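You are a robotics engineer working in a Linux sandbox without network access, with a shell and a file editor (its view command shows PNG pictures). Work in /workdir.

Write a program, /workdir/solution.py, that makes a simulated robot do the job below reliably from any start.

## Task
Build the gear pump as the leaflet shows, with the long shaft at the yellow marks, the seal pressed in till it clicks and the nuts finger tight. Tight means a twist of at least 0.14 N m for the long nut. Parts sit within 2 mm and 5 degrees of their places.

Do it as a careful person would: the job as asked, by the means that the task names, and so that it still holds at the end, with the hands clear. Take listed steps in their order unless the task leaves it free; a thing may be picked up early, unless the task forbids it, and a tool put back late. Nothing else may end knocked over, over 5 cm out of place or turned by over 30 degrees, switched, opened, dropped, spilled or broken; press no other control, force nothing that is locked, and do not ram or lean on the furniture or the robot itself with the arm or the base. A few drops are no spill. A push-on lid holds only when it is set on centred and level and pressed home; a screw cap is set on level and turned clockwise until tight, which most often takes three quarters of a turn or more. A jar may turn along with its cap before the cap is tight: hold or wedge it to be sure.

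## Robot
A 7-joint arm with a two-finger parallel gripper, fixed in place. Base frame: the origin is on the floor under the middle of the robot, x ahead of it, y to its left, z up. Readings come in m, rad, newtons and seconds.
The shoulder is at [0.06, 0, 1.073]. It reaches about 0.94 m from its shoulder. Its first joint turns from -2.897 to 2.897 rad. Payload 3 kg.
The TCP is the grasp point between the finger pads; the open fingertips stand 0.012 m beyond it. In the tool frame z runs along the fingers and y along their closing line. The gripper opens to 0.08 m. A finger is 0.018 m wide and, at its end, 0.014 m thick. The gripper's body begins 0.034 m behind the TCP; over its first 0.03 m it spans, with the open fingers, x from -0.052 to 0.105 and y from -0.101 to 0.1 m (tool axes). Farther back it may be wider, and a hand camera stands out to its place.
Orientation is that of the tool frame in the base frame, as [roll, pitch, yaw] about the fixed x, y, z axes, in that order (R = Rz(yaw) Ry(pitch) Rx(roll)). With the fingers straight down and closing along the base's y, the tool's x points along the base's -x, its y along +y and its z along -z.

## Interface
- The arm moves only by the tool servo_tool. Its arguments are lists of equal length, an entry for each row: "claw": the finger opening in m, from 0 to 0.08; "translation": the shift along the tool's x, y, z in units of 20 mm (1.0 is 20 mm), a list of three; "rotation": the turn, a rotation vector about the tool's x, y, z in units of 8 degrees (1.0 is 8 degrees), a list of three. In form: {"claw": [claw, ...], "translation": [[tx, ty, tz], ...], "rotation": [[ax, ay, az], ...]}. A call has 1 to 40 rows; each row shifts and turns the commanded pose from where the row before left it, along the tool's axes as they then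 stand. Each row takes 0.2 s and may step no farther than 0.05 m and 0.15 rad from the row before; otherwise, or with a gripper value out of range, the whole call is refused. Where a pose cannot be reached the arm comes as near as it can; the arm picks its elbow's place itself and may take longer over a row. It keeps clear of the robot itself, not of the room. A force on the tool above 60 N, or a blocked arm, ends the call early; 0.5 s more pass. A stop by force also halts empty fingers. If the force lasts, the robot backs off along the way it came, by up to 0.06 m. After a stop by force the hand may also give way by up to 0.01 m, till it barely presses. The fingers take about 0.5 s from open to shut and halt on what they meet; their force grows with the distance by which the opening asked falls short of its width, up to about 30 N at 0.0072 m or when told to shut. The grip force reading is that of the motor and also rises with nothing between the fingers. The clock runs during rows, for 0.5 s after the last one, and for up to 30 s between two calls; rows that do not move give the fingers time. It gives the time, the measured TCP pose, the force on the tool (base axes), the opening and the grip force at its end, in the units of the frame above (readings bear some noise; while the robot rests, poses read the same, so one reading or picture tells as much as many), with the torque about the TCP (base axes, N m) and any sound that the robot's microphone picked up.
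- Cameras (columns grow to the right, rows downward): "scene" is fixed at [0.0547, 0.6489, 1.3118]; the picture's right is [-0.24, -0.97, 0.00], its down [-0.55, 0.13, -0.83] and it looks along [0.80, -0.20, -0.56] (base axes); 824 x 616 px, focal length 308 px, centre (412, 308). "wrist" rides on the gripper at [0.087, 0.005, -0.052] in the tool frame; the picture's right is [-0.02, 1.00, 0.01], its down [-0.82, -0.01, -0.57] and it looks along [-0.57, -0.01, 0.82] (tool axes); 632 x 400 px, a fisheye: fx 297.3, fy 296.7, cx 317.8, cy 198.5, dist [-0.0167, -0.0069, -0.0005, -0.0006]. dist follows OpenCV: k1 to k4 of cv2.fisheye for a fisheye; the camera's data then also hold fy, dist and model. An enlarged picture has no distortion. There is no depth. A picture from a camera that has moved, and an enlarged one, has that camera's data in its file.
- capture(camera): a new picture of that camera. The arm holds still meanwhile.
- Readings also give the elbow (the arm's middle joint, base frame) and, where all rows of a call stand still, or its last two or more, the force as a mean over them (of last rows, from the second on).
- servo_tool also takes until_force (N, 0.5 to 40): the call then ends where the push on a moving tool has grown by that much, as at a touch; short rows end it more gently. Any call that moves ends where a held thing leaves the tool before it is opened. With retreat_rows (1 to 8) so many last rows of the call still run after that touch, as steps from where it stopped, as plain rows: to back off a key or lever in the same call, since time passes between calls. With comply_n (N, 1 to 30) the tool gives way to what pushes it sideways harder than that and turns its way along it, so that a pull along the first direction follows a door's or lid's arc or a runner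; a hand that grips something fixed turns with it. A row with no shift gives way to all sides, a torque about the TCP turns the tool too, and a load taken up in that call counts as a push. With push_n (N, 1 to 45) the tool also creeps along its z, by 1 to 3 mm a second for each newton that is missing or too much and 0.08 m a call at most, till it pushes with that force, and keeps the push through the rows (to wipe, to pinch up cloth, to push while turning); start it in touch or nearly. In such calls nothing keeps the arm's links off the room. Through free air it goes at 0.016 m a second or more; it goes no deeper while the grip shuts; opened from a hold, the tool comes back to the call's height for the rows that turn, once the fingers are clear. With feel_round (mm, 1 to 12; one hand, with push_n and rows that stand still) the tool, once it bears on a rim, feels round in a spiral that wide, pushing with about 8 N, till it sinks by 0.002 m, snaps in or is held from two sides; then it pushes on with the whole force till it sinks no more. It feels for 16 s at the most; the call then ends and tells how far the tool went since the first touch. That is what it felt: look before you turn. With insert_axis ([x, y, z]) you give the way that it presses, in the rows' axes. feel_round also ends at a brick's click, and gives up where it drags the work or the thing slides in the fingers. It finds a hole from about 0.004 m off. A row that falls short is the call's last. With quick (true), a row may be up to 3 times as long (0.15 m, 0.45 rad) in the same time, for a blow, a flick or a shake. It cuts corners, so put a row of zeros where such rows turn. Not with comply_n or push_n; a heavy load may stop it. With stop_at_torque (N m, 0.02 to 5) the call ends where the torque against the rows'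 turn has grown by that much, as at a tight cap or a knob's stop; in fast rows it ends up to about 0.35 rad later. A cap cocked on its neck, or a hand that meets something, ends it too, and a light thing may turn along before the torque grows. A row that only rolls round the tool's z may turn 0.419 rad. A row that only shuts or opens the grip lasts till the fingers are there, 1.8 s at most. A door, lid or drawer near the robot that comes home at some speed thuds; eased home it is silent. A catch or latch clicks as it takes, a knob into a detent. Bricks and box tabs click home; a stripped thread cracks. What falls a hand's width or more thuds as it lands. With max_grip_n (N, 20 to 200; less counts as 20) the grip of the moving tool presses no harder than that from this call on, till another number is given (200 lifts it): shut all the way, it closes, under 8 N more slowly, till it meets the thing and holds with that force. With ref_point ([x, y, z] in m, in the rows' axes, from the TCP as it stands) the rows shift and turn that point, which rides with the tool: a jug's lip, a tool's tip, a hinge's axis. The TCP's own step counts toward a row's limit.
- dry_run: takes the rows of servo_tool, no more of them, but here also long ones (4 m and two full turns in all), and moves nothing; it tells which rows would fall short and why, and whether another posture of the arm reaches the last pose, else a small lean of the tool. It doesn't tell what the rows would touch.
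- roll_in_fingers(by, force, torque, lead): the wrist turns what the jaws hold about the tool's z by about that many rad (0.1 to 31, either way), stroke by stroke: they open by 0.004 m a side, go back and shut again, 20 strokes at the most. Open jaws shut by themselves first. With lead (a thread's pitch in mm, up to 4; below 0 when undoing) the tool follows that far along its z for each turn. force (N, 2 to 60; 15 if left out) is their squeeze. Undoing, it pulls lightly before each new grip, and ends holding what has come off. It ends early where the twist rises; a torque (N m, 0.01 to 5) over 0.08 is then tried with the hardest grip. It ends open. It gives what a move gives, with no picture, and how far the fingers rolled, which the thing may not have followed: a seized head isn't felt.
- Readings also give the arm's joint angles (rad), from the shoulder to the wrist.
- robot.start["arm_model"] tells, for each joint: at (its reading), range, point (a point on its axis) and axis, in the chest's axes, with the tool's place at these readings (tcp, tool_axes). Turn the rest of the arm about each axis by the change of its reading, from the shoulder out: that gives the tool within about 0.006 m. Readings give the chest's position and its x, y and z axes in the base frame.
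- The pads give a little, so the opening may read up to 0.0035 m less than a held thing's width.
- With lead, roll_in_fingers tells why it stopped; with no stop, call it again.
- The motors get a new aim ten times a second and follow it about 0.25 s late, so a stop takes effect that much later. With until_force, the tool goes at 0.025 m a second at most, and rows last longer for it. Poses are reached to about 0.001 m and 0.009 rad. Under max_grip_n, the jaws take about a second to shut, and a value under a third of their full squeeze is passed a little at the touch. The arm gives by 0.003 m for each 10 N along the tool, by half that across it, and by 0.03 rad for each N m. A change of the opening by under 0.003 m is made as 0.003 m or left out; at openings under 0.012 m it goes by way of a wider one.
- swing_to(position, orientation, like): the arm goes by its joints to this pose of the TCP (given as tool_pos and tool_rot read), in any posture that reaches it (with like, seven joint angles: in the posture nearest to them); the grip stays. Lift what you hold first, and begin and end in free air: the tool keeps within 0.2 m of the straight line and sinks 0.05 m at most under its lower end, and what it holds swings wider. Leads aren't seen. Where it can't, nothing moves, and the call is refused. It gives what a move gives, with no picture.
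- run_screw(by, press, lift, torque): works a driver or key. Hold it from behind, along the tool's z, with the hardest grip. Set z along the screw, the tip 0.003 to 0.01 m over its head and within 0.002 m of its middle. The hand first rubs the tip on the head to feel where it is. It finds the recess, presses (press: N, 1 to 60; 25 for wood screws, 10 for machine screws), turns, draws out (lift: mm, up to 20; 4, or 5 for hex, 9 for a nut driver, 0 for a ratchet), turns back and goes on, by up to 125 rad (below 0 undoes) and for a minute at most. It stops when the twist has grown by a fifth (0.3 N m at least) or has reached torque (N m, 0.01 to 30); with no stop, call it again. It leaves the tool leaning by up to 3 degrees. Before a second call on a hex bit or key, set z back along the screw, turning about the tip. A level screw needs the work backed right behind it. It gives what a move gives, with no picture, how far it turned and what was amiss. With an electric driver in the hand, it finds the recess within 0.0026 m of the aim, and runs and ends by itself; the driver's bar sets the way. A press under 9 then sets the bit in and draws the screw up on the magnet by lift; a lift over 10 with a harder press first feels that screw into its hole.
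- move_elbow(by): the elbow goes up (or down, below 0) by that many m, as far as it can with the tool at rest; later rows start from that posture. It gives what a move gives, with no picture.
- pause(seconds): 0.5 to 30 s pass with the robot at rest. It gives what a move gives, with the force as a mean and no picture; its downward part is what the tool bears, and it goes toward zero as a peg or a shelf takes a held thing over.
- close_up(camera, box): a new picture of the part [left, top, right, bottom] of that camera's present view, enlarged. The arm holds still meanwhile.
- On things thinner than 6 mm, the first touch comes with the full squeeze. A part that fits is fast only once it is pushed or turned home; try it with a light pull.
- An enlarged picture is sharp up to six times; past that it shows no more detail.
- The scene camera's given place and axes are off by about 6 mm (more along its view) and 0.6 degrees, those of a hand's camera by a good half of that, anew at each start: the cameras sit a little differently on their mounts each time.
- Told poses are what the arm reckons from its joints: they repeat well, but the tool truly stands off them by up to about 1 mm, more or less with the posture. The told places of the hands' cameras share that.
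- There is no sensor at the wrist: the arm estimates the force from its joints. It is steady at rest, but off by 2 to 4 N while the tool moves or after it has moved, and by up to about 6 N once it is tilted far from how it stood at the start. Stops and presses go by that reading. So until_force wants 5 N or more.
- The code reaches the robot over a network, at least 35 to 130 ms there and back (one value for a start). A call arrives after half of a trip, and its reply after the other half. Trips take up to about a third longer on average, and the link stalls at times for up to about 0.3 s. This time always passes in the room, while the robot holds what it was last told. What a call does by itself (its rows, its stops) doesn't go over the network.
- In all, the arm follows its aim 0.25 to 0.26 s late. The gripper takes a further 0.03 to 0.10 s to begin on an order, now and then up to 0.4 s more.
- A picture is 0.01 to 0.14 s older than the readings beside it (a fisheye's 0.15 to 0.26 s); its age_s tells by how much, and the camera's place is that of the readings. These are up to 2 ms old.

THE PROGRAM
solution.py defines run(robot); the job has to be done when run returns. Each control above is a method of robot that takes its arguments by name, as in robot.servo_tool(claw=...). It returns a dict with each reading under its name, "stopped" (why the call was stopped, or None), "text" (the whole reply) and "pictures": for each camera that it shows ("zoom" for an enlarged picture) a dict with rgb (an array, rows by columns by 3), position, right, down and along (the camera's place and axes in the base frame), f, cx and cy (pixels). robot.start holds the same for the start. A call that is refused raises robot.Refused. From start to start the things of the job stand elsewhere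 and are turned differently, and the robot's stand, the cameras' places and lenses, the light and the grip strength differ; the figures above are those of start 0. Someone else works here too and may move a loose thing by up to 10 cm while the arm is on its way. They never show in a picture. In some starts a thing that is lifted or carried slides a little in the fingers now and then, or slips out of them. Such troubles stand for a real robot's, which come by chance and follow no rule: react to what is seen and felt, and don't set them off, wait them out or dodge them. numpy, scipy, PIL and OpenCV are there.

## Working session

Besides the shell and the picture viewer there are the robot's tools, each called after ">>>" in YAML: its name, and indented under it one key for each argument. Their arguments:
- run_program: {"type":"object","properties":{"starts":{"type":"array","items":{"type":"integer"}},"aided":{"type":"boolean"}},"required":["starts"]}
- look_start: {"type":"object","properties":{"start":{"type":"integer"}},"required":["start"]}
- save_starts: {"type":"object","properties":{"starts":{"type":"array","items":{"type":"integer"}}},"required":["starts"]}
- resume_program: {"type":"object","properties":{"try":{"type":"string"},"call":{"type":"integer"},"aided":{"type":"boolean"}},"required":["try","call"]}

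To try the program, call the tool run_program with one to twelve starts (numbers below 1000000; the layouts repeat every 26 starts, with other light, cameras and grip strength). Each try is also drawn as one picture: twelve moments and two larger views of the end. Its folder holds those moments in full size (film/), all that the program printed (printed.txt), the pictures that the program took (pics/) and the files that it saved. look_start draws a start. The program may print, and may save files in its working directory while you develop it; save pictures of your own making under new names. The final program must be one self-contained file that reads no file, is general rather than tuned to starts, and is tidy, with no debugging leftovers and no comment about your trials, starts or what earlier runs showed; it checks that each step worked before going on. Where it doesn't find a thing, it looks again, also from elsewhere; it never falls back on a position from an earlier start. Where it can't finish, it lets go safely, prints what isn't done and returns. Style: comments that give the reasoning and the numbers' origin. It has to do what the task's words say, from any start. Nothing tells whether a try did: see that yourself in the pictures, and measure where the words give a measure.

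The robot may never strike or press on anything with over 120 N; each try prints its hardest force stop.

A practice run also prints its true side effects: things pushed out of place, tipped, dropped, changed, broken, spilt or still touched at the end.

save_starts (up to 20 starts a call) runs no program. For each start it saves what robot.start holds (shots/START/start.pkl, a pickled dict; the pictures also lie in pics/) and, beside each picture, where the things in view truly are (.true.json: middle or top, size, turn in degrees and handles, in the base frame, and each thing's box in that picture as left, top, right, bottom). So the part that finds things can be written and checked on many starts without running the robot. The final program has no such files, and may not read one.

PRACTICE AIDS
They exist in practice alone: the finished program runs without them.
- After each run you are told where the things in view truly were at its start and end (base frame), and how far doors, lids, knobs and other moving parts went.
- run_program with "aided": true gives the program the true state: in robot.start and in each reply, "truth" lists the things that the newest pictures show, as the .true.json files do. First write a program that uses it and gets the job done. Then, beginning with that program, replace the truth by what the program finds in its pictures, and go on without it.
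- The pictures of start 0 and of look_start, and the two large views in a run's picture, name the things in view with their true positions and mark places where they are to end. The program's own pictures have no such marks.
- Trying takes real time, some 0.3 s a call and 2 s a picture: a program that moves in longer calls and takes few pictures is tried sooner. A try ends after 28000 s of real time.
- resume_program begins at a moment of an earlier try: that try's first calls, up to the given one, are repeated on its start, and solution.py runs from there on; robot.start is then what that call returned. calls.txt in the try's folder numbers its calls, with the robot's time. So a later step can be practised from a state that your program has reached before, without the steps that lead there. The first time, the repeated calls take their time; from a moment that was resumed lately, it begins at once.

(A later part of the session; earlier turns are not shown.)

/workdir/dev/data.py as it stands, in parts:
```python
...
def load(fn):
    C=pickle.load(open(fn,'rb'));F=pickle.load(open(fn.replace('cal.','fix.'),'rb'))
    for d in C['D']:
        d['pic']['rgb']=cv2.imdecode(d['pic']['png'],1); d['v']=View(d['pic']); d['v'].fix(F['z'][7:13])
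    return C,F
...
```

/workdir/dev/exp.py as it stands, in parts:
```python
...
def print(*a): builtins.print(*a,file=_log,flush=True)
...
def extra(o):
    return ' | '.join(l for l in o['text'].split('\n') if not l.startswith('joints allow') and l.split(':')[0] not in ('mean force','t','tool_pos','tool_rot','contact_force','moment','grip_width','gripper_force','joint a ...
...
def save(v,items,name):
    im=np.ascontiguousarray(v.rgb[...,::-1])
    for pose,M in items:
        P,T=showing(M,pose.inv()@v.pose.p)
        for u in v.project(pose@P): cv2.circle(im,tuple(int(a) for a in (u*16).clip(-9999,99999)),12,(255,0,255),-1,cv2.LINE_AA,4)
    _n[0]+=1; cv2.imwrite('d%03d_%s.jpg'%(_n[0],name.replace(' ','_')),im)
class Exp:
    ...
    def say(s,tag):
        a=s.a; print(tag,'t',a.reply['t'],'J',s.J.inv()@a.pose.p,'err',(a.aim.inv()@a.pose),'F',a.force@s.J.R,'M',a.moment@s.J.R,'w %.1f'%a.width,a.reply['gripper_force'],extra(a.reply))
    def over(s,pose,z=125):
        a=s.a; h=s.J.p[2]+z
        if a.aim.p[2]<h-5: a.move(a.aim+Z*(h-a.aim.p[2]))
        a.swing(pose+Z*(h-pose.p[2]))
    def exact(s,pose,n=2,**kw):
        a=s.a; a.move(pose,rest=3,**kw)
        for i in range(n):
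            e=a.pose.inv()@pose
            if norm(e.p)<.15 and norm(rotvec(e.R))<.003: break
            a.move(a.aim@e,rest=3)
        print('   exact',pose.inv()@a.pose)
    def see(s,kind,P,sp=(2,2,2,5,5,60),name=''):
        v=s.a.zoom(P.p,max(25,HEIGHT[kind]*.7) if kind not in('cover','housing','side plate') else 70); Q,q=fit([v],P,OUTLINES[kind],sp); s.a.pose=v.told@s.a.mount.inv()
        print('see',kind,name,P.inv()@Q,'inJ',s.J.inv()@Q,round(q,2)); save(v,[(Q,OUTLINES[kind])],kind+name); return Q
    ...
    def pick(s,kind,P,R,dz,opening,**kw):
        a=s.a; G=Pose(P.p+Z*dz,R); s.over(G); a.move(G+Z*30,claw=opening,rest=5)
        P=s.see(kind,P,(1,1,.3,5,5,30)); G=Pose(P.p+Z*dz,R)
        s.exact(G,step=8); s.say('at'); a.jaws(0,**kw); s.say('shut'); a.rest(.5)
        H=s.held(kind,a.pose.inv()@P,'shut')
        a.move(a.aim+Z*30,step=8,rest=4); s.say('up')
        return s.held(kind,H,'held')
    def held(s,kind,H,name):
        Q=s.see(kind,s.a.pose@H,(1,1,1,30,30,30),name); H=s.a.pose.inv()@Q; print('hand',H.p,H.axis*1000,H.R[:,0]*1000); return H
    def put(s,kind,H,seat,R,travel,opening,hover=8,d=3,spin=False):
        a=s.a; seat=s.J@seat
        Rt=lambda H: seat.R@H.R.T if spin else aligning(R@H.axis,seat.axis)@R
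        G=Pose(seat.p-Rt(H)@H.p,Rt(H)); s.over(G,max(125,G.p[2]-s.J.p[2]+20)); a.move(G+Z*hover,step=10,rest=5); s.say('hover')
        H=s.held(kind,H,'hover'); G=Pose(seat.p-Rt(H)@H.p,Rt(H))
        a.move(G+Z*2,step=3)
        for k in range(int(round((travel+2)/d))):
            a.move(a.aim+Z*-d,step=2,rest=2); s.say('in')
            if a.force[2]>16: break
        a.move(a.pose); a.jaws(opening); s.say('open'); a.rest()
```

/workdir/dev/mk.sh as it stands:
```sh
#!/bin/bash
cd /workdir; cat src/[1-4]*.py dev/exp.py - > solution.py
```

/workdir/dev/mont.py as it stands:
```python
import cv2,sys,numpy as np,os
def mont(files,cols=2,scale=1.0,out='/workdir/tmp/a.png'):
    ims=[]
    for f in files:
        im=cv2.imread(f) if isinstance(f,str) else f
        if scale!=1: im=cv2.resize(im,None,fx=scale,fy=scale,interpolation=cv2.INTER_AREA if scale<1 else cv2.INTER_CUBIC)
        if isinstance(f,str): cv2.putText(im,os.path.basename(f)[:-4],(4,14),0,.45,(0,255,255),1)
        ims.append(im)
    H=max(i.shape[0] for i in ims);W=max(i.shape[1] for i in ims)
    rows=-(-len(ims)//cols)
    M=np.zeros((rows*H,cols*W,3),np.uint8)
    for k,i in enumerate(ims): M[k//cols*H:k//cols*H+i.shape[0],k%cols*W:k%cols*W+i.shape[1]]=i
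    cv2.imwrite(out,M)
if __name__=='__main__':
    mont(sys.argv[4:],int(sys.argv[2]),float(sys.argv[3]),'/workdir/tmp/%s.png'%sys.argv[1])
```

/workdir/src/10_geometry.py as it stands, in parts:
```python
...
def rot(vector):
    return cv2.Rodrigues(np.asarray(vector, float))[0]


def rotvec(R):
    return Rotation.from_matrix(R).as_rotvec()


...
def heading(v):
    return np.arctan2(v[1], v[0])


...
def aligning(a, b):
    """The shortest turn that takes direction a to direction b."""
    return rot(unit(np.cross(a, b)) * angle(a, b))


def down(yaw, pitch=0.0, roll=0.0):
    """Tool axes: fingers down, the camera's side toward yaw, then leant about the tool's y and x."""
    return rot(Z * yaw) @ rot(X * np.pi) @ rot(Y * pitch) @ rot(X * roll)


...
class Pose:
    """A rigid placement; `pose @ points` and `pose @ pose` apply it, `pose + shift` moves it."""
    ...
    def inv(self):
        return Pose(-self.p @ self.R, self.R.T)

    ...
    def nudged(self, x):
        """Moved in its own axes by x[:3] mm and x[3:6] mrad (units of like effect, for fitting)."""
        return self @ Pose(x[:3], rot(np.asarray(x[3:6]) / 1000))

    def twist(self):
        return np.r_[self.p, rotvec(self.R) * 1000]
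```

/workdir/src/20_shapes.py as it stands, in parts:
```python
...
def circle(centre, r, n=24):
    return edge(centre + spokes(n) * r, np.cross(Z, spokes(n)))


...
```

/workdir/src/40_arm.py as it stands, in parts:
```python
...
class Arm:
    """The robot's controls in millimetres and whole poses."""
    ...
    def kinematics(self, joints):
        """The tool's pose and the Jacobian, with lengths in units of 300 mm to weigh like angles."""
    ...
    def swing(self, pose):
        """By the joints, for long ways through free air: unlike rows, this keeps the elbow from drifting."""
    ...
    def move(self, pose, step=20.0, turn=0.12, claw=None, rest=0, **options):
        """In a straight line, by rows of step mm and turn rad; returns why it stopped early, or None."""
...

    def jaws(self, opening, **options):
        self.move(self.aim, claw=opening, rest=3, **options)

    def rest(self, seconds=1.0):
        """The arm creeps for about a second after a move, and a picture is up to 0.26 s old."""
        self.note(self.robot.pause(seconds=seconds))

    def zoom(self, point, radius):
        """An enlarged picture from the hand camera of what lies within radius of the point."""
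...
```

View /workdir/tmp/a.png

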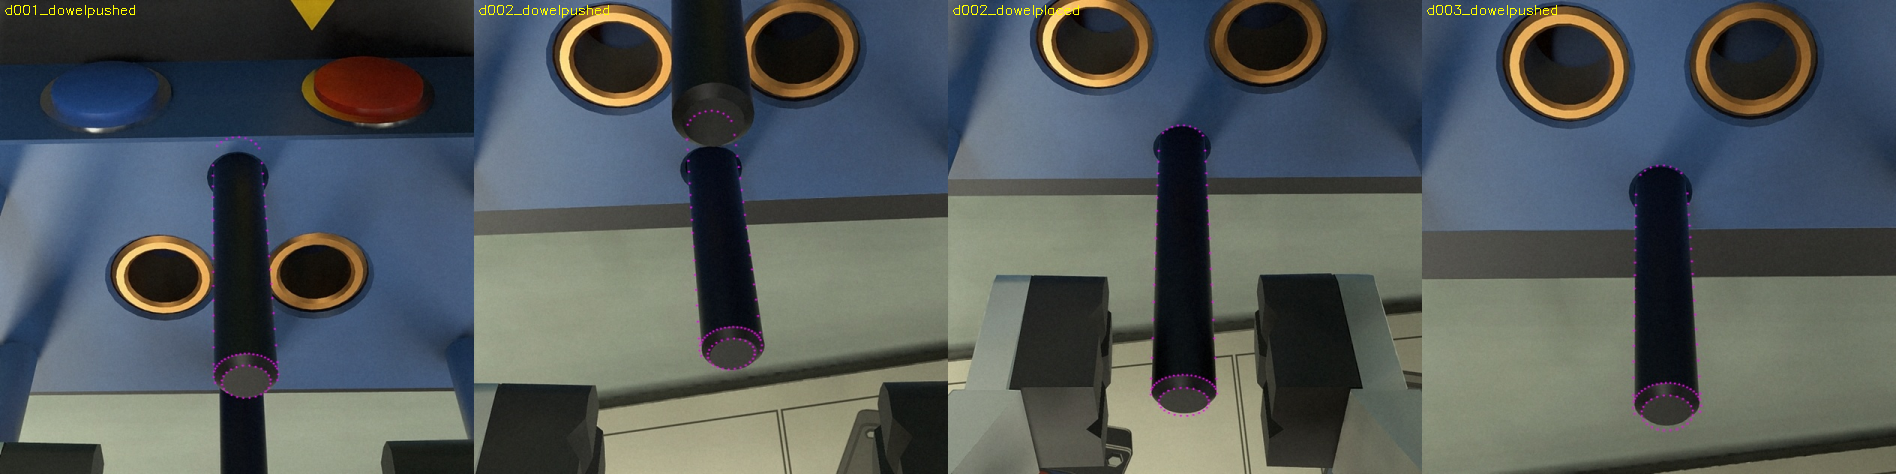

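```bash
cd /workdir && cat >> dev/exp.py <<'E'
    def press(s,line,fmax,n=40,step=1.5,zmin=-99,wig=0):
        a=s.a
        for k in range(n):
            e=line.p+wig*np.array([np.cos(k*2.2),np.sin(k*2.2),0])-a.pose.p; e[2]=-step if a.force[2]<fmax else 0
            r=rotvec(line.R@a.pose.R.T)
            a.move(Pose(a.aim.p+e*[.7,.7,1],rot(r*.5)@a.aim.R),rest=1); s.say('press')
            DATA.append((a.joints,a.aim.twist(),a.pose.twist(),a.force,a.moment)); pickle.dump(DATA,open('press.pkl','wb'))
            if (s.J.inv()@a.pose.p)[2]<zmin: break
        a.move(a.pose,rest=1)
DATA=[]
E
dev/mk.sh <<'E'
def run(robot):
    e=Exp(robot); a=e.a; J=e.J; a.claw=0; R=down(e.yaw-np.pi/2)
    H=Pose((-.25,0,22.14),rot(X*np.pi))
    G=Pose(J@(0,-21.5,24)-R@H.p,R)
    a.move(G+Z*10,rest=3); e.exact(G+Z*1)
    e.press(G,35,30)
    e.held('dowel',H,'after'); a.jaws(20); a.move(a.aim+Z*20,rest=4)
    P=e.see('dowel',J@Pose((0,-21.5,13)),(.3,.3,5,20,20,1),'pushed')
    a.move(a.aim+Z*60)
    R=down(e.yaw+np.pi/2,.6); a.swing(Pose(J@(0,21.5,0)-R@(a.mount@(0,-25,170)),R)); a.rest()
    v=a.zoom(J@(0,21.5,0),20); save(v,[(J,np.vstack([circle(np.r_[0,21.5,z],4.05,48) for z in (-.8,-10,-14)]))],'hole')
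E
```

```text
(no output)
```

>>> resume_program:
  try: "012_start0"
  call: 109

```text
start 0: the program ran to its end; ended at 210 s after 44 calls; force stops 0; side effects: none; picture: runs/015_start0/film.png
truly, at the start (base frame, m): drive gear middle [0.784, 0.354, 0.79], turned -50.0 degrees; idler gear middle [0.821, 0.31, 0.779], turned -50.0 degrees; journal bush middle [0.694, 0.168, 0.757], turned -76.0 degrees; dowel pin middle [0.853, 0.239, 0.774], turned 159.0 degrees; side plate middle [0.572, 0.617, 0.76], turned -50.0 degrees; journal bush middle [0.642, 0.135, 0.757], turned -178.0 degrees; dowel pin middle [0.895, 0.221, 0.774], turned 91.0 degrees; side plate middle [0.483, 0.725, 0.76], turned -50.0 degrees; gear housing middle [0.374, 0.648, 0.76], turned -27.0 degrees; pump front cover middle [0.493, 0.434, 0.761], turned -61.0 degrees; thick washer middle [0.324, 0.611, 0.76], turned 121.0 degrees; thick washer middle [0.357, 0.572, 0.76], turned -68.0 degrees; thick washer middle [0.39, 0.533, 0.76], turned -56.0 degrees; thick washer middle [0.424, 0.493, 0.76], turned 108.0 degrees; shaft seal middle [0.782, 0.26, 0.755], turned 153.0 degrees; long nut middle [0.55, 0.26, 0.757], turned 144.0 degrees
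truly, at the end (base frame, m): drive gear middle [0.784, 0.354, 0.79], turned -50.0 degrees; idler gear middle [0.821, 0.31, 0.779], turned -50.0 degrees; journal bush middle [0.666, 0.485, 0.785], turned -76.0 degrees; dowel pin middle [0.658, 0.461, 0.802], turned -178.0 degrees; side plate middle [0.572, 0.617, 0.76], turned -50.0 degrees; journal bush middle [0.684, 0.465, 0.785], turned -178.0 degrees; dowel pin middle [0.895, 0.221, 0.774], turned 91.0 degrees; side plate middle [0.483, 0.725, 0.76], turned -50.0 degrees; gear housing middle [0.374, 0.648, 0.76], turned -27.0 degrees; pump front cover middle [0.493, 0.434, 0.761], turned -61.0 degrees; thick washer middle [0.324, 0.611, 0.76], turned 121.0 degrees; thick washer middle [0.357, 0.572, 0.76], turned -68.0 degrees; thick washer middle [0.39, 0.533, 0.76], turned -56.0 degrees; thick washer middle [0.424, 0.493, 0.76], turned 108.0 degrees; shaft seal middle [0.782, 0.26, 0.755], turned 153.0 degrees; long nut middle [0.55, 0.261, 0.757], turned 144.0 degrees
```

```bash
cd /workdir && tail -1 runs/015_start0/calls.txt; cat runs/015_start0/log.txt | sed 's/  */ /g'; python3 dev/mont.py a 3 1 runs/015_start0/d0*.jpg
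```

```text
153 210.5 s close_up
 exact [ 0.08 -0.03 -0.23 -0.41 0. -0.84]
press t 170.3 J [ -0.1 -21.67 45.87] err [-0.8 -0.37 -0.09 -1.43 0. -2.95] F [ 0.03 -0.28 0.4 ] M [ 0.04 -0.09 0.01] w 7.1 29.8 
press t 171.2 J [ -0.02 -21.74 44.47] err [-0.77 -0.36 -0.19 -1.63 0. -3.37] F [ 0.12 -0.48 0.8 ] M [ 0.06 -0.06 0.06] w 7.1 30.0 
press t 172.2 J [ -0.02 -21.74 43.97] err [-0.76 -0.33 -1.19 -1.83 0. -3.79] F [ 0.29 -0.75 3. ] M [ 0. -0.03 0.07] w 7.1 29.5 
press t 173.2 J [ 0.04 -21.66 43.97] err [-0.83 -0.36 -2.69 -2.03 2. -4.21] F [ 0.27 -2.03 6.5 ] M [-0.06 -0.03 0.07] w 7.1 30.3 
press t 174.1 J [ 0.03 -21.52 43.77] err [-1.02 -0.36 -3.98 -2.24 1. -4.63] F [ 0.39 -2.51 7.9 ] M [-0.08 -0.03 0.06] w 7.1 30.1 
press t 175.1 J [ -0.06 -21.32 43.47] err [-1.36 -0.27 -5.18 -3.63 3.01 3.95] F [ 0.22 -3.66 9.7 ] M [-0.07 -0.03 0.07] w 7.1 30.0 
press t 176.0 J [ -0.1 -21.67 43.17] err [-1.3 -0.19 -6.38 -1.22 -4.99 3.04] F [-0.25 -1.71 11.3 ] M [0.02 0.05 0.05] w 7.1 29.9 
press t 177.0 J [ -0.24 -21.69 42.47] err [-1.3 0.04 -7.19 -0.42 -8.49 4.63] F [-0.19 -2.28 12.7 ] M [-0.01 0.06 0.04] w 7.1 30.4 
press t 177.9 J [ -0.06 -21.32 41.77] err [-1.66 0.05 -7.99 -2.83 -4.99 6.2 ] F [-0.47 -3.08 14.9 ] M [-0.01 -0. 0.05] w 7.1 29.5 
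press t 178.9 J [ -0.13 -21.4 41.37] err [ -1.87 0.16 -9.1 -1.42 -10. -1.21] F [ 0.53 -3.13 16.2 ] M [-0.03 -0.04 0.05] w 7.1 29.6 
press t 179.8 J [ -0.07 -21.32 41.27] err [ -2.14 0.2 -10.5 -3.31 -9.5 1.85] F [-0.23 -1.07 16.4 ] M [ 0.06 -0.05 0.04] w 7.1 30.0 
press t 180.8 J [ -0.07 -21.32 40.67] err [ -2.41 0.25 -11.41 -4.11 -10.5 1.93] F [-0.17 -2.41 18.9 ] M [-0.01 -0.06 0.03] w 7.1 30.0 
press t 181.8 J [ -0. -21.24 40.37] err [ -2.75 0.24 -12.61 -4.91 -11.5 2.01] F [-0.2 -3.55 20.51] M [-0.01 -0.06 0.03] w 7.1 30.0 
press t 182.7 J [ 0.09 -21.45 39.87] err [ -2.86 0.15 -13.62 -5.69 -15.5 -0.91] F [-1.13 -2. 21.1 ] M [ 0.06 -0.05 0.04] w 7.1 29.9 
press t 183.7 J [ 0.15 -21.37 39.57] err [ -3.08 0.02 -14.83 -6.48 -18. -2.33] F [-1.06 -2.7 23.41] M [ 0.02 -0.04 0.04] w 7.1 30.2 
press t 184.6 J [ 0.05 -21.03 38.97] err [ -3.63 0.02 -15.74 -5.27 -15.51 -2.75] F [-0.29 -1.13 24.4 ] M [ 0.09 -0.08 -0. ] w 7.1 29.4 
press t 185.6 J [ 0.05 -21.03 38.57] err [ -4.1 0. -16.85 -5.06 -15.51 -3.67] F [-0.14 -1.9 26.1 ] M [ 0.04 -0.09 -0.02] w 7.1 30.2 
press t 186.5 J [ 0.14 -21.23 37.77] err [ -4.38 -0.1 -17.56 -4.85 -16.51 -4.59] F [-0.95 -0.84 27. ] M [ 0.11 -0.03 -0.02] w 7.1 30.1 
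press t 187.5 J [ 0.28 -21.22 37.57] err [ -4.71 -0.32 -18.86 -3.52 -15.99 3.5 ] F [-0.94 -0.98 28. ] M [ 0.05 0.04 -0. ] w 7.1 29.8 
press t 188.4 J [ -0.01 -21.25 35.37] err [ -5.05 -0.22 -18.17 -0.75 -17.97 7.11] F [-0.06 0.24 28.1 ] M [ 0.12 0.05 -0.02] w 7.1 29.8 
press t 189.4 J [ -0.11 -21.69 34.77] err [ -4.93 -0.09 -19.07 -0.9 -26.99 1.71] F [-0.09 -0.12 27.9 ] M [ 0.04 0. -0.06] w 7.1 29.5 
press t 190.3 J [ 0.16 -21.52 32.87] err [ -5.04 -0.26 -18.7 -3.28 -26.99 0.75] F [ 0.1 0.12 28.1 ] M [ 0.01 0.01 -0. ] w 7.1 30.0 
press t 191.3 J [ 0.1 -21.74 31.77] err [ -4.92 -0.32 -19.11 -4.07 -29.49 -0.18] F [-0.14 -0.33 28.9 ] M [ 0.02 -0.03 0.05] w 7.1 30.0 
press t 192.2 J [ 0.09 -21.6 31.37] err [ -4.98 -0.38 -20.23 -3.83 -19.99 -2.11] F [-0.01 -1.74 31.6 ] M [ 0.02 -0.04 0.02] w 7.1 29.7 
press t 193.2 J [ -0. -21.4 29.47] err [ -5.36 -0.35 -19.82 -5.13 -23.49 -2.54] F [-0.28 -0.34 30.6 ] M [ 0.03 -0.08 0.06] w 7.3 29.6 
press t 194.2 J [ -0.13 -21.55 28.77] err [ -5.43 -0.23 -20.62 -2.82 -25.47 4.57] F [-0.26 -1.26 31. ] M [ 0.06 -0.1 0.08] w 7.1 29.5 
press t 195.1 J [ 0.01 -21.54 27.77] err [ -5.54 -0.28 -21.13 -3.03 -29.47 6.66] F [-1.27 -1.07 32.4 ] M [ 0.07 -0.04 0.09] w 7.1 29.8 
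press t 196.1 J [ 0.01 -21.54 27.87] err [ -5.59 -0.29 -22.74 -2.76 -31.97 9.25] F [-1.79 -3.11 33.51] M [ 0.34 -0.17 -0.25] w 7.1 29.9 
press t 197.0 J [ 0.01 -21.54 27.77] err [ -5.63 -0.31 -24.16 -2.49 -34.46 11.83] F [-1.73 -5.23 36.81] M [ 0.44 -0.11 -0.22] w 7.1 30.3 
press t 198.0 J [ 0.01 -21.54 27.77] err [ -5.71 -0.32 -24.18 -2.21 -36.95 14.42] F [-1.52 -5.14 36.71] M [ 0.42 -0.09 -0.2 ] w 7.1 29.8 
see dowel after [-0.68 0. 3.78 -2.61 4.52 -0.94] inJ [ 0.07 -20.47 9.52 3.89 8.94 -1576.89] 0.37
hand [-0.91 0.22 18.39] [ 4.65 -4.23 -999.98] [999.99 0.94 4.64]
see dowel pushed [ 0.01 0.08 -3.14 -0.73 3.6 -0. ] inJ [ 0.01 -21.42 9.86 -0.73 3.6 -0. ] 0.51
```

View /workdir/tmp/a.png

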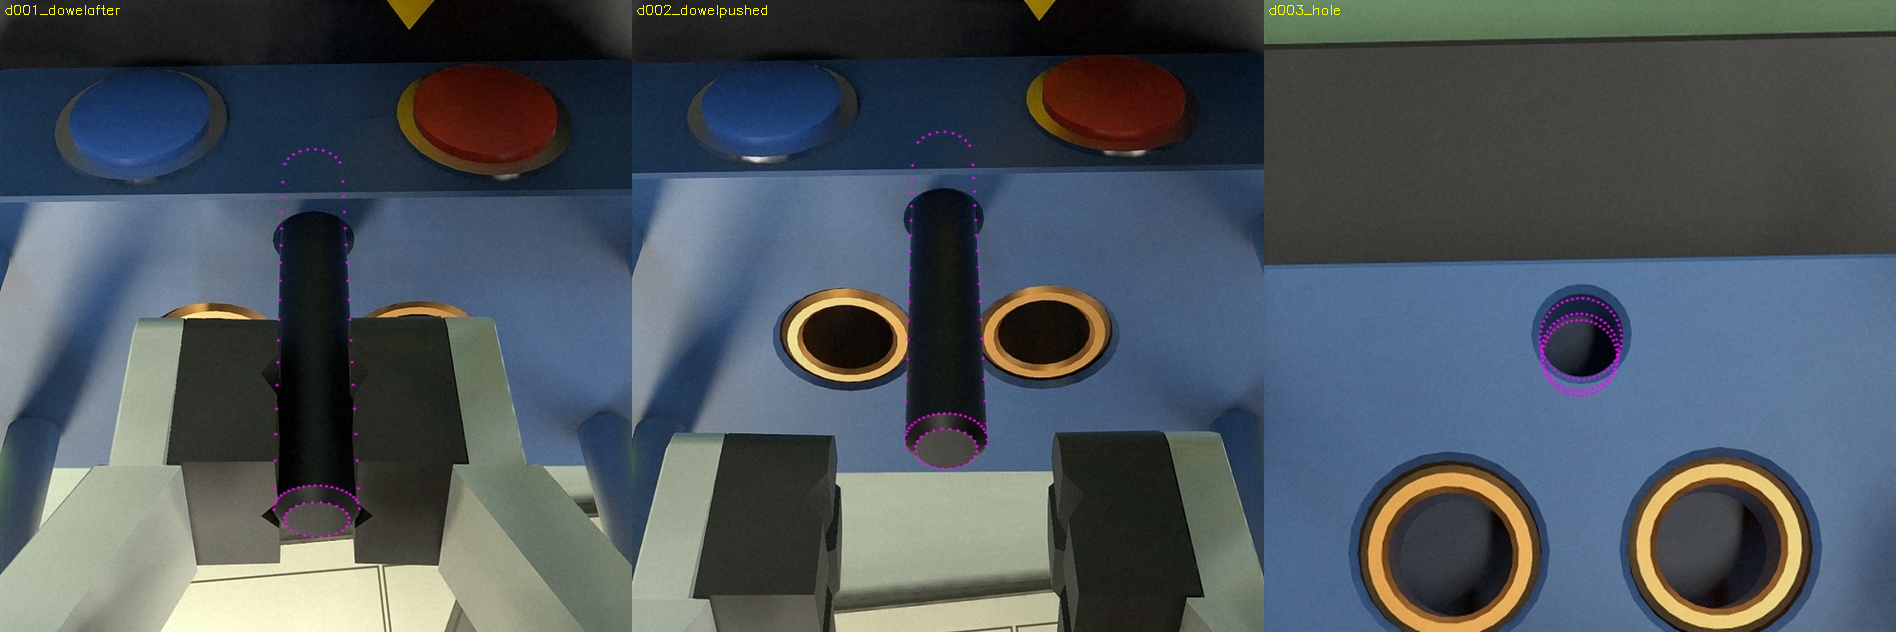

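```bash
cd /workdir
cat > tmp/m.py <<'E'
import sys; sys.path.insert(0,'dev')
from lib import *
C=pickle.load(open('runs/010_start0/cal.pkl','rb')); a=Arm(None,C['start'])
D=pickle.load(open('runs/015_start0/press.pkl','rb'))
A=[];B=[]
for q,aim,pose,F,M in D:
    aim=Pose().nudged(aim);pose=Pose().nudged(pose); J=a.kinematics(q)[1]; J[:3]*=.3
    d=np.r_[(pose.p-aim.p)/1000,rotvec(pose.R@aim.R.T)]
    tau=J.T@np.r_[F,M]; dq=np.linalg.pinv(J)@d
    A.append(tau);B.append(dq)
A=np.array(A);B=np.array(B); print(q)
print(np.c_[A[:,[1,3,5]],B[:,[1,3,5]]*1000][::3])
E
python3 tmp/m.py
```

```text
[ 0.65  0.97  0.01  1.22 -0.01  0.94 -0.02]
[[ -0.28  -0.13  -0.02   3.22  -6.15   2.98]
 [ -4.38  -2.16  -0.09   0.43  -8.65  10.31]
 [ -8.14  -4.5   -0.67  -8.96   0.07   3.93]
 [-11.46  -6.16  -0.76 -14.58   4.2    0.44]
 [-14.64  -7.97  -1.07 -17.59   0.5    5.76]
 [-18.26 -10.67  -2.   -21.66   0.43   5.94]
 [-20.99 -12.3   -2.31 -22.72  -6.03  12.85]
 [-21.28 -12.68  -2.53 -28.74   8.32  -6.42]
 [-23.09 -13.65  -2.66 -26.88   1.02   2.6 ]
 [-24.86 -14.2   -2.66 -36.89  13.53  -8.53]]
```

```bash
cd /workdir && python3 - <<'E'
s=open('src/40_arm.py').read()
s=s.replace('''    def jaws(self''','''    def press(self, goal, limit, step=3.0):
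        """Down the vertical through goal till there, or till limit newtons sink it no more; returns the way left.

        Under load the arm gives as if it turned about its shoulder, 0.7 mm for each newton at full reach,
        which would cock whatever it pushes. So the aim leads by that turn, and what error is left is trimmed.
        """
        hinge = np.cross(Z, goal.p - self.shoulder)
        shift, spin, idle, stalls = np.zeros(3), np.zeros(3), self.force[2], 0
        left = self.pose.p[2] - goal.p[2]
        for _ in range(int(left / step) + 40):
            load = self.force[2] - idle
            if left < 0.4 or stalls == 3:
                break
            line = goal + Z * left
            error, twist = line.p - self.pose.p, rotvec(line.R @ self.pose.R.T)
            # The joints stick within 0.3 mm and 4 mrad; trimming that would only make them hunt.
            shift = (shift + 0.6 * (error - error.clip(-0.15, 0.15))).clip(-2.5, 2.5)
            spin = (spin + 0.5 * (twist - twist.clip(-0.004, 0.004))).clip(-0.015, 0.015)
            lag = self.pose.p[2] - self.aim.p[2]
            more = np.clip(0.5 * (limit - load), -step, min(step, left + 0.5))
            lead = lag + more if load > 4 else 0.0
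            sag = rot(hinge * lead / (hinge @ hinge))
            aim = Pose(self.shoulder + sag @ (line.p - self.shoulder) + shift, rot(spin) @ sag @ line.R)
            stopped = self.move(aim + Z * (lead - lag - more), step=3, rest=1)
            was, left = left, self.pose.p[2] - goal.p[2]
            stalls = stalls + 1 if self.force[2] - idle > limit - 3 and was - left < 0.2 else 0
            if stopped:
                break
        self.move(goal + Z * max(left, 0), step=5, rest=1)
        return left

    def jaws(self''')
open('src/40_arm.py','w').write(s)
s=open('dev/exp.py').read()
s=s[:s.index("    def put(")]
s+='''    def put(s,kind,H,seat,R,travel,opening,hover=8,spin=False,limit=15,step=3):
        a=s.a; seat=s.J@seat
        Rt=lambda H: seat.R@H.R.T if spin else aligning(R@H.axis,seat.axis)@R
        G=Pose(seat.p-Rt(H)@H.p,Rt(H)); s.over(G,max(125,G.p[2]-s.J.p[2]+20)); a.move(G+Z*hover,step=10,rest=5); s.say('hover')
        H=s.held(kind,H,'hover'); G=Pose(seat.p-Rt(H)@H.p,Rt(H))
        a.move(G+Z*3,step=3)
        s.press(G+Z*-travel,limit,step)
        if opening: a.jaws(opening); s.say('open'); a.rest()
    def press(s,G,limit,step=3):
        a=s.a; mv=a.move; L=[]
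        def move(*k,**kw):
            r=mv(*k,**kw); d=(a.pose.p-G.p)@s.J.R; print('  p',d.round(1),(rotvec(a.pose.R@G.R.T)@s.J.R*1000).round(),(a.force@s.J.R).round(),extra(a.reply)); return r
        a.move=move; left=a.press(G,limit,step); a.move=mv; print('left',left)
'''
open('dev/exp.py','w').write(s)
E
dev/mk.sh <<'E'
def run(robot):
    e=Exp(robot); a=e.a; J=e.J
    D=e.T['dowel']; az=lambda P:heading(P.p-a.shoulder)
    H=e.pick('dowel',D[1],down(az(D[1]),.5),24,24)
    e.put('dowel',H,Pose((0,21.5,24)),down(e.yaw+np.pi/2,.5),6,20,limit=20)
    R=down(e.yaw-np.pi/2); a.move(a.aim+Z*30); e.over(Pose(J@(0,21.5,60),R)); a.jaws(0); a.move(Pose(J@(0,21.5,60),R),step=10,rest=2)
    e.press(Pose(J@(0,21.5,44),R),48)
    a.move(a.aim+Z*10); a.jaws(30)
    P=e.see('dowel',J@Pose((0,21.5,10)),(.3,.3,5,10,10,1),'placed')
    P=e.T['side plate'][0]
    H=e.pick('side plate',P,down(heading(P.R[:,0])),7,76)
    e.put('side plate',H,Pose((0,0,64.5)),None,52,68,spin=True,step=4)
    e.see('side plate',J@Pose((0,0,2)),(.3,.3,5,10,10,1),'placed')
    P=e.T['housing'][0]
    H=e.pick('housing',P,down(heading(P.R[:,0])),6,76)
    e.put('housing',H,Pose((0,0,72.5)),None,59.5,68,spin=True,step=4)
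    e.see('housing',J@Pose((0,0,14)),(.3,.3,5,10,10,1),'placed')
    a.move(a.aim+Z*100)
E
```

```text
(no output)
```

>>> resume_program:
  try: "015_start0"
  call: 153

```text
start 0: the program ran to its end; ended at 393 s after 145 calls; force stops 0; side effects: none; picture: runs/016_start0/film.png
truly, at the start (base frame, m): drive gear middle [0.784, 0.354, 0.79], turned -50.0 degrees; idler gear middle [0.821, 0.31, 0.779], turned -50.0 degrees; journal bush middle [0.694, 0.168, 0.757], turned -76.0 degrees; dowel pin middle [0.853, 0.239, 0.774], turned 159.0 degrees; side plate middle [0.572, 0.617, 0.76], turned -50.0 degrees; journal bush middle [0.642, 0.135, 0.757], turned -178.0 degrees; dowel pin middle [0.895, 0.221, 0.774], turned 91.0 degrees; side plate middle [0.483, 0.725, 0.76], turned -50.0 degrees; gear housing middle [0.374, 0.648, 0.76], turned -27.0 degrees; pump front cover middle [0.493, 0.434, 0.761], turned -61.0 degrees; thick washer middle [0.324, 0.611, 0.76], turned 121.0 degrees; thick washer middle [0.357, 0.572, 0.76], turned -68.0 degrees; thick washer middle [0.39, 0.533, 0.76], turned -56.0 degrees; thick washer middle [0.424, 0.493, 0.76], turned 108.0 degrees; shaft seal middle [0.782, 0.26, 0.755], turned 153.0 degrees; long nut middle [0.55, 0.26, 0.757], turned 144.0 degrees
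truly, at the end (base frame, m): drive gear middle [0.784, 0.354, 0.79], turned -50.0 degrees; idler gear middle [0.821, 0.31, 0.779], turned -50.0 degrees; journal bush middle [0.666, 0.485, 0.785], turned -76.0 degrees; dowel pin middle [0.658, 0.461, 0.802], turned -178.0 degrees; side plate middle [0.675, 0.475, 0.794], turned -51.0 degrees; journal bush middle [0.684, 0.465, 0.785], turned -178.0 degrees; dowel pin middle [0.691, 0.489, 0.802], turned 116.0 degrees; side plate middle [0.483, 0.725, 0.76], turned -50.0 degrees; gear housing middle [0.675, 0.475, 0.806], turned -51.0 degrees; pump front cover middle [0.493, 0.434, 0.761], turned -61.0 degrees; thick washer middle [0.324, 0.611, 0.76], turned 121.0 degrees; thick washer middle [0.357, 0.572, 0.76], turned -68.0 degrees; thick washer middle [0.391, 0.533, 0.76], turned -56.0 degrees; thick washer middle [0.424, 0.493, 0.76], turned 108.0 degrees; shaft seal middle [0.782, 0.26, 0.755], turned 153.0 degrees; long nut middle [0.55, 0.26, 0.757], turned 144.0 degrees
```

```bash
cd /workdir && cat > dev/show.sh <<'E'
#!/bin/bash
cd /workdir; d=$(ls -d runs/* | tail -1); echo $d; tail -1 $d/calls.txt; sed 's/  */ /g; s/\. / /g; s/\.\]/]/g' $d/log.txt; python3 dev/mont.py a ${1:-6} ${2:-.48} $d/d0*.jpg
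E
chmod +x dev/show.sh; dev/show.sh
```

```text
runs/016_start0
298 393.4 s servo_tool
see dowel [-1.13 -0.2 0.08 1.44 -0.35 -1.72] inJ [ 336.92 7.11 -18.6 1.97 3.84 2466.57] 0.47
 exact [-0.27 0.28 0.51 -8.05 3.02 -4.62]
at t 223.7 J [337.21 7.03 4.82] err [ 0.19 -0.05 0.84 -3.47 3.02 0.14] F [-0.67 0.29 -1 ] M [-0.1 0.02 -0.04] w 24.1 0.0 
shut t 225.2 J [337.07 7.02 4.82] err [ 0.13 -0.17 0.8 -3.47 3.02 0.14] F [-1.1 0.39 -0.9 ] M [-0.09 0.02 -0.05] w 7.1 29.9 
see dowel shut [-0.39 0.75 -0.54 20.55 -1.68 -1.7 ] inJ [ 336.75 6.28 -19.14 12.92 28.45 2464.73] 0.28
hand [-12.35 -0.07 20.41] [ 502.73 16.01 -864.3 ] [ 217.08 -970.13 108.29]
up t 228.6 J [337.18 7 35.02] err [ 0.2 -0.08 0.62 -3.47 3.02 0.14] F [-0.42 -0.82 -0.7 ] M [ 0.06 0.08 -0.18] w 7.1 30.4 
see dowel held [ 0.46 -0.8 0.12 -15.11 -8.98 -1.53] inJ [ 337.03 6.92 11.29 17.06 9.84 2463.19] 0.42
hand [-11.82 -0.21 20.43] [ 490.47 21.11 -871.2 ] [ 222.35 -969.65 101.68]
hover t 236.2 J [-0.01 20.97 55.51] err [-0.77 0.27 -0.32 -0.06 3.06 -1.5 ] F [ 0.19 -1.19 1.2 ] M [-0.02 0.02 -0.11] w 7.1 29.5 
see dowel hover [ 0.15 -0.64 0.04 -13.52 0.67 -2.09] inJ [ 0.31 21.42 31.95 -3.96 -23.99 2894.5 ] 0.37
hand [-11.36 -0.15 20.41] [ 480.37 17.45 -876.89] [ 223.93 -969.1 103.39]
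 p [-0.3 0 6.5] [ 3 -2 1] [ 1 -1 0] 
 p [-0.2 -0.1 4 ] [ 3 -2 1] [ 1 -1 2] 
 p [-0.2 -0.2 4 ] [ 3 -2 1] [ 1 -3 7] 
 p [-0.3 -0.5 3.6] [ 3 -1 1] [0 1 8] 
 p [-0.2 -0.6 3.1] [ 4 -1 1] [ 1 1 12] 
 p [-0.1 -0.7 2.1] [6 1 1] [-0 -0 15] 
 p [-0.2 -0.6 1.7] [ 4 -3 2] [-0 1 17] 
 p [-0 -0.2 1.1] [-1 1 2] [-1 0 20] 
 p [-0 -0.2 1.1] [-1 1 2] [-1 0 20] 
 p [-0 -0.2 1.1] [-1 1 2] [-1 0 20] 
 p [-0 -0.2 0.9] [-1 3 3] [-1 -1 20] 
 p [ 0.1 -0.2 0.9] [-1 3 3] [-1 -1 20] 
 p [ 0.1 -0.2 0.9] [-1 3 3] [-1 -1 20] 
 p [ 0.1 -0.2 0.9] [-1 3 3] [-1 -1 20] 
 p [-0.1 -0.3 0.9] [-1 -1 1] [ 0 -1 1] 
left 0.8562149275398951
open t 254.8 J [-0.35 21.34 42.21] err [-0.26 -0.08 -0.15 2.16 -1.38 -2.69] F [ 0.12 -1.27 0.3 ] M [0.01 0.01 0.02] w 20.2 0.2 
 p [-0.3 0.2 13 ] [ 2 -6 4] [-1 -0 1] 
 p [-0.1 0.1 11 ] [ 2 -4 4] [-0 -0 3] 
 p [-0.3 0.7 10.9] [ 3 -4 4] [-1 -1 8] 
 p [-0.2 -0.5 10.8] [-4 5 4] [-1 0 12] 
 p [ 0 -0.8 10.6] [-0 6 4] [-1 0 16] 
 p [-0.3 -0.1 10.6] [-5 4 -3] [-1 0 20] 
 p [-0.6 -0.2 10.5] [-3 4 -3] [-2 -0 24] 
 p [-0.4 -1.4 10.1] [ 0 4 -3] [-2 -0 27] 
 p [-0.5 -0.9 9 ] [-7 4 -1] [-3 -1 30] 
 p [-0.6 -0.9 8.6] [-4 4 -1] [-3 -1 33] 
 p [ 0.2 -0.2 7.7] [-2 4 -1] [-3 -1 36] 
 p [-0 -0.7 4.5] [-9 6 -1] [-2 -1 35] 
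 p [-0.1 -0.2 1.5] [-7 -2 1] [-3 -1 34] 
 p [0 0.3 1.4] [-4 -2 1] [-2 1 38] 
 p [0 0.3 1.4] [-2 -2 1] [-2 -1 40] 
 p [0.1 0.2 1.4] [ 4 -2 -0] [-2 2 43] 
 p [0.1 0.2 1.4] [ 4 -2 -0] [-2 1 44] 
 p [0.2 0.2 1.4] [ 4 -2 -0] [-2 -1 47] 
 p [ 0.1 -0.4 1.4] [-6 2 -0] [-1 -1 48] 
 p [ 0.1 -0.4 1.4] [-6 2 -0] [-0 -1 48] 
 p [ 0.2 -0.2 1.6] [-6 1 -0] [0 0 4] 
left 1.4098771333727882
see dowel placed [ 0.08 -0.25 -0.68 11.64 -8.82 -0 ] inJ [ 0.08 21.25 9.32 11.64 -8.82 -0 ] 0.51
see side plate [ 0.53 0.54 0.08 0.47 -1.37 -6.78] inJ [-174.59 11.53 -31.99 -0.89 -0.15 0.6 ] 0.72
 exact [ 0.18 1.4 -0.42 -0.41 -4 -1.67]
at t 304.0 J [-174.39 10.14 -24.56] err [ 1.36 5.42 -1.17 -3.6 -8 -4.99] F [ 0.09 -0.98 0.9 ] M [-0.02 0.05 -0.09] w 75.6 0.1 
shut t 305.6 J [-174.8 10.74 -24.76] err [ 0.95 4.82 -0.97 1.41 -2 -3 ] F [-0.6 -1.83 3.2 ] M [ 0.18 -0.07 -0.1 ] w 57.8 29.7 
see side plate shut [-0.38 -0.77 0 0.05 0.32 -1.22] inJ [-174.97 10.76 -31.99 -0.83 0.16 -0.62] 0.68
hand [-0.43 0.17 7.2 ] [ 2.89 -6.25 -999.98] [999.97 7.38 2.84]
up t 308.9 J [-175.15 11.88 4.74] err [ 0.57 3.72 -0.47 -2.6 -6 -2.99] F [-1.1 -0.39 -1 ] M [-0 -0.14 0.06] w 57.8 30.1 
see side plate held [-0.07 0.17 -0.47 1.78 -4.35 0.3 ] inJ [-175.68 11.87 -2.94 -5.28 1.71 -0.01] 0.55
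hand [-0.43 0.14 7.2 ] [ 1.36 -5.75 -999.98] [999.97 7.21 1.31]
hover t 314.9 J [ 0.45 0.02 79.64] err [ 0.01 0.09 0.07 -1.51 -0.59 -1.84] F [-0.03 -1.92 -0.6 ] M [ 0.16 -0.11 0.01] w 57.8 29.4 
see side plate hover [ 0.24 0.15 -0.46 0.88 -3.1 -0.07] inJ [ 0.26 0.06 71.97 -0.63 -2.53 1.77] 0.57
hand [-0.44 0.14 7.22] [ 1.67 -5.81 -999.98] [999.97 7.21 1.63]
 p [ 0.3 -0.1 51 ] [-2 1 2] [ 0 -2 -1] 
 p [ 0.2 -0 46.5] [-2 1 2] [ 0 -2 -1] 
 p [ 0.1 -0.1 42.3] [-2 1 2] [ 0 -1 -0] 
 p [-0.2 0.1 38.6] [-2 1 2] [-0 -1 -1] 
 p [ 0.1 -0.1 34.5] [-2 1 2] [-0 -1 -0] 
 p [ 0 0.1 30.6] [-2 1 2] [-1 -1 0] 
 p [ 0.2 -0.2 26.5] [-2 1 2] [-0 -1 -1] 
 p [ 0.1 0.2 22.9] [-2 1 2] [-1 -0 -1] 
 p [ 0 0.1 21.7] [1 2 2] [-1 -4 4] 
 p [ 0.2 -0.8 15.8] [-6 3 2] [-1 3 0] 
 p [ 0.3 0.1 10.3] [-3 -4 2] [-1 -3 -1] 
 p [ 0.3 -0.1 6.5] [-3 -4 2] [-0 -1 -1] 
 p [0.4 0 2.7] [-1 -4 2] [-0 -1 -1] 
 p [ 0.2 -0 -0.3] [-1 -4 2] [-0 -1 -1] 
 p [ 0.2 -0 -0.3] [-2 -4 2] [-0 -1 -1] 
left -0.27842533261980407
open t 334.6 J [ 0.58 0.02 19.44] err [ 0.22 0.01 0.28 -1.57 4.09 -1.88] F [-0.64 -0.77 1.1 ] M [ 0 -0.12 0.04] w 67.8 0.1 
see side plate placed [ 0.35 0.17 -0.51 0.85 1.52 1 ] inJ [0.35 0.17 1.49 0.85 1.52 1 ] 0.47
see housing [ 0.68 -0.08 -0.02 -0.3 -2.08 4.96] inJ [-324.5 -121.68 -31.72 -0.96 -0.63 413.77] 0.71
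 exact [-0.68 0.59 -0.12 0.4 4 5.76]
at t 348.9 J [-324.88 -122.48 -25.6 ] err [-0.21 -0.17 -0.17 -0.8 0.01 1.28] F [-0.57 -0.69 -0.2 ] M [ 0.05 -0.17 -0.11] w 75.8 0.1 
shut t 350.4 J [-324.81 -122.55 -25.7 ] err [-0.16 -0.08 -0.07 0.39 0.01 1.28] F [-0.61 -0.27 -0.1 ] M [ 0.03 -0.25 -0.07] w 57.8 29.9 
see housing shut [-0.12 -0.64 -0.1 0.32 -0.05 -0.82] inJ [-324.36 -122.31 -31.82 -0.64 -0.61 412.95] 0.69
hand [0.14 0.14 5.71] [ 4.98 -1.73 -999.99] [999.94 -9.39 5 ]
up t 353.8 J [-324.74 -122.79 4 ] err [-0.25 0.19 0.23 -0.8 0.01 1.28] F [-0.37 -0.61 -1.5 ] M [ 0.1 -0.13 -0.06] w 57.8 30.4 
see housing held [ 0.47 0.09 -0.13 0.98 -3.61 0.86] inJ [-324.15 -122.59 -1.83 -0.89 -1.16 413.3 ] 0.67
hand [0.18 0.16 5.68] [ 4.95 -1.97 -999.99] [999.94 -9.98 4.97]
hover t 359.7 J [-0.45 -0.13 85.74] err [-0.25 0.3 0.44 2.26 -1.16 -2.04] F [-0.42 -1.6 -1.1 ] M [ 0.04 -0.06 0.01] w 57.8 29.5 
see housing hover [ 0.14 0.1 -0.2 0.68 -4.27 -0.76] inJ [-0.11 -0.16 79.86 2.94 -3.13 1.29] 0.65
hand [0.16 0.16 5.7 ] [ 4.94 -1.7 -999.99] [999.94 -9.55 4.95]
 p [-0.1 0.1 58.7] [3 1 2] [-1 -2 -1] 
 p [-0.1 -0.2 54.4] [3 1 2] [-1 -2 -1] 
 p [-0.1 -0.3 50.1] [3 1 2] [-0 -2 -1] 
 p [-0 -0.1 46.5] [3 1 2] [-1 -2 -0] 
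 p [-0.1 0.1 42.3] [3 1 2] [-0 -2 -0] 
 p [-0 0.5 38.4] [3 1 2] [-1 -2 -0] 
 p [-0.1 0.2 34.5] [3 1 2] [-1 -2 -0] 
 p [-0.1 0.3 30.3] [1 1 2] [-1 -1 -1] 
 p [-0.1 -0.1 26.4] [3 1 2] [-1 -1 -1] 
 p [ 0.2 -0.1 22.6] [3 1 2] [-1 -1 -1] 
 p [ 0.1 0.1 18.1] [3 1 2] [-1 -1 -0] 
 p [ 0.1 -0.2 14.4] [3 1 2] [-1 -1 0] 
 p [ 0.1 -0.1 10.3] [3 1 2] [-1 -0 1] 
 p [ 0 -0.1 6.7] [3 1 2] [-1 -0 0] 
 p [-0.1 -0.1 2.1] [3 1 2] [-1 -1 1] 
 p [0.4 0.2 0.9] [1 3 2] [-0 -1 4] 
 p [ 0.4 -0.2 0.8] [-1 3 2] [-1 -0 5] 
 p [ 0.1 -0.3 0.8] [-1 3 -0] [ 0 -0 7] 
 p [ 0.4 -0.4 0.7] [-1 1 2] [0 3 7] 
 p [ 0.3 -0.4 0.7] [-1 -1 2] [-0 -0 12] 
 p [ 0.1 -0.3 0.6] [-1 -1 2] [-0 -0 11] 
 p [ 0.1 -0.3 0.6] [-2 -3 -0] [ 1 1 14] 
 p [-0 -0.6 0.4] [-2 -3 -0] [ 1 1 12] 
 p [-0.1 -0.3 0.3] [-4 -3 -0] [ 1 1 13] 
 p [ 0 -0.5 0.2] [-5 -3 -0] [-0 -1 2] 
left 0.3447214192849515
open t 390.2 J [-0.3 -0.42 19.04] err [-0.04 0.49 -0 -4.68 2.86 0.39] F [-0.24 -1.23 1.4 ] M [ 0.13 -0.07 0.03] w 67.8 0.0 
see housing placed [ 0.03 -0.27 -0.33 -1.3 0.07 -1.18] inJ [ 0.03 -0.27 13.67 -1.3 0.07 -1.18] 0.49
```

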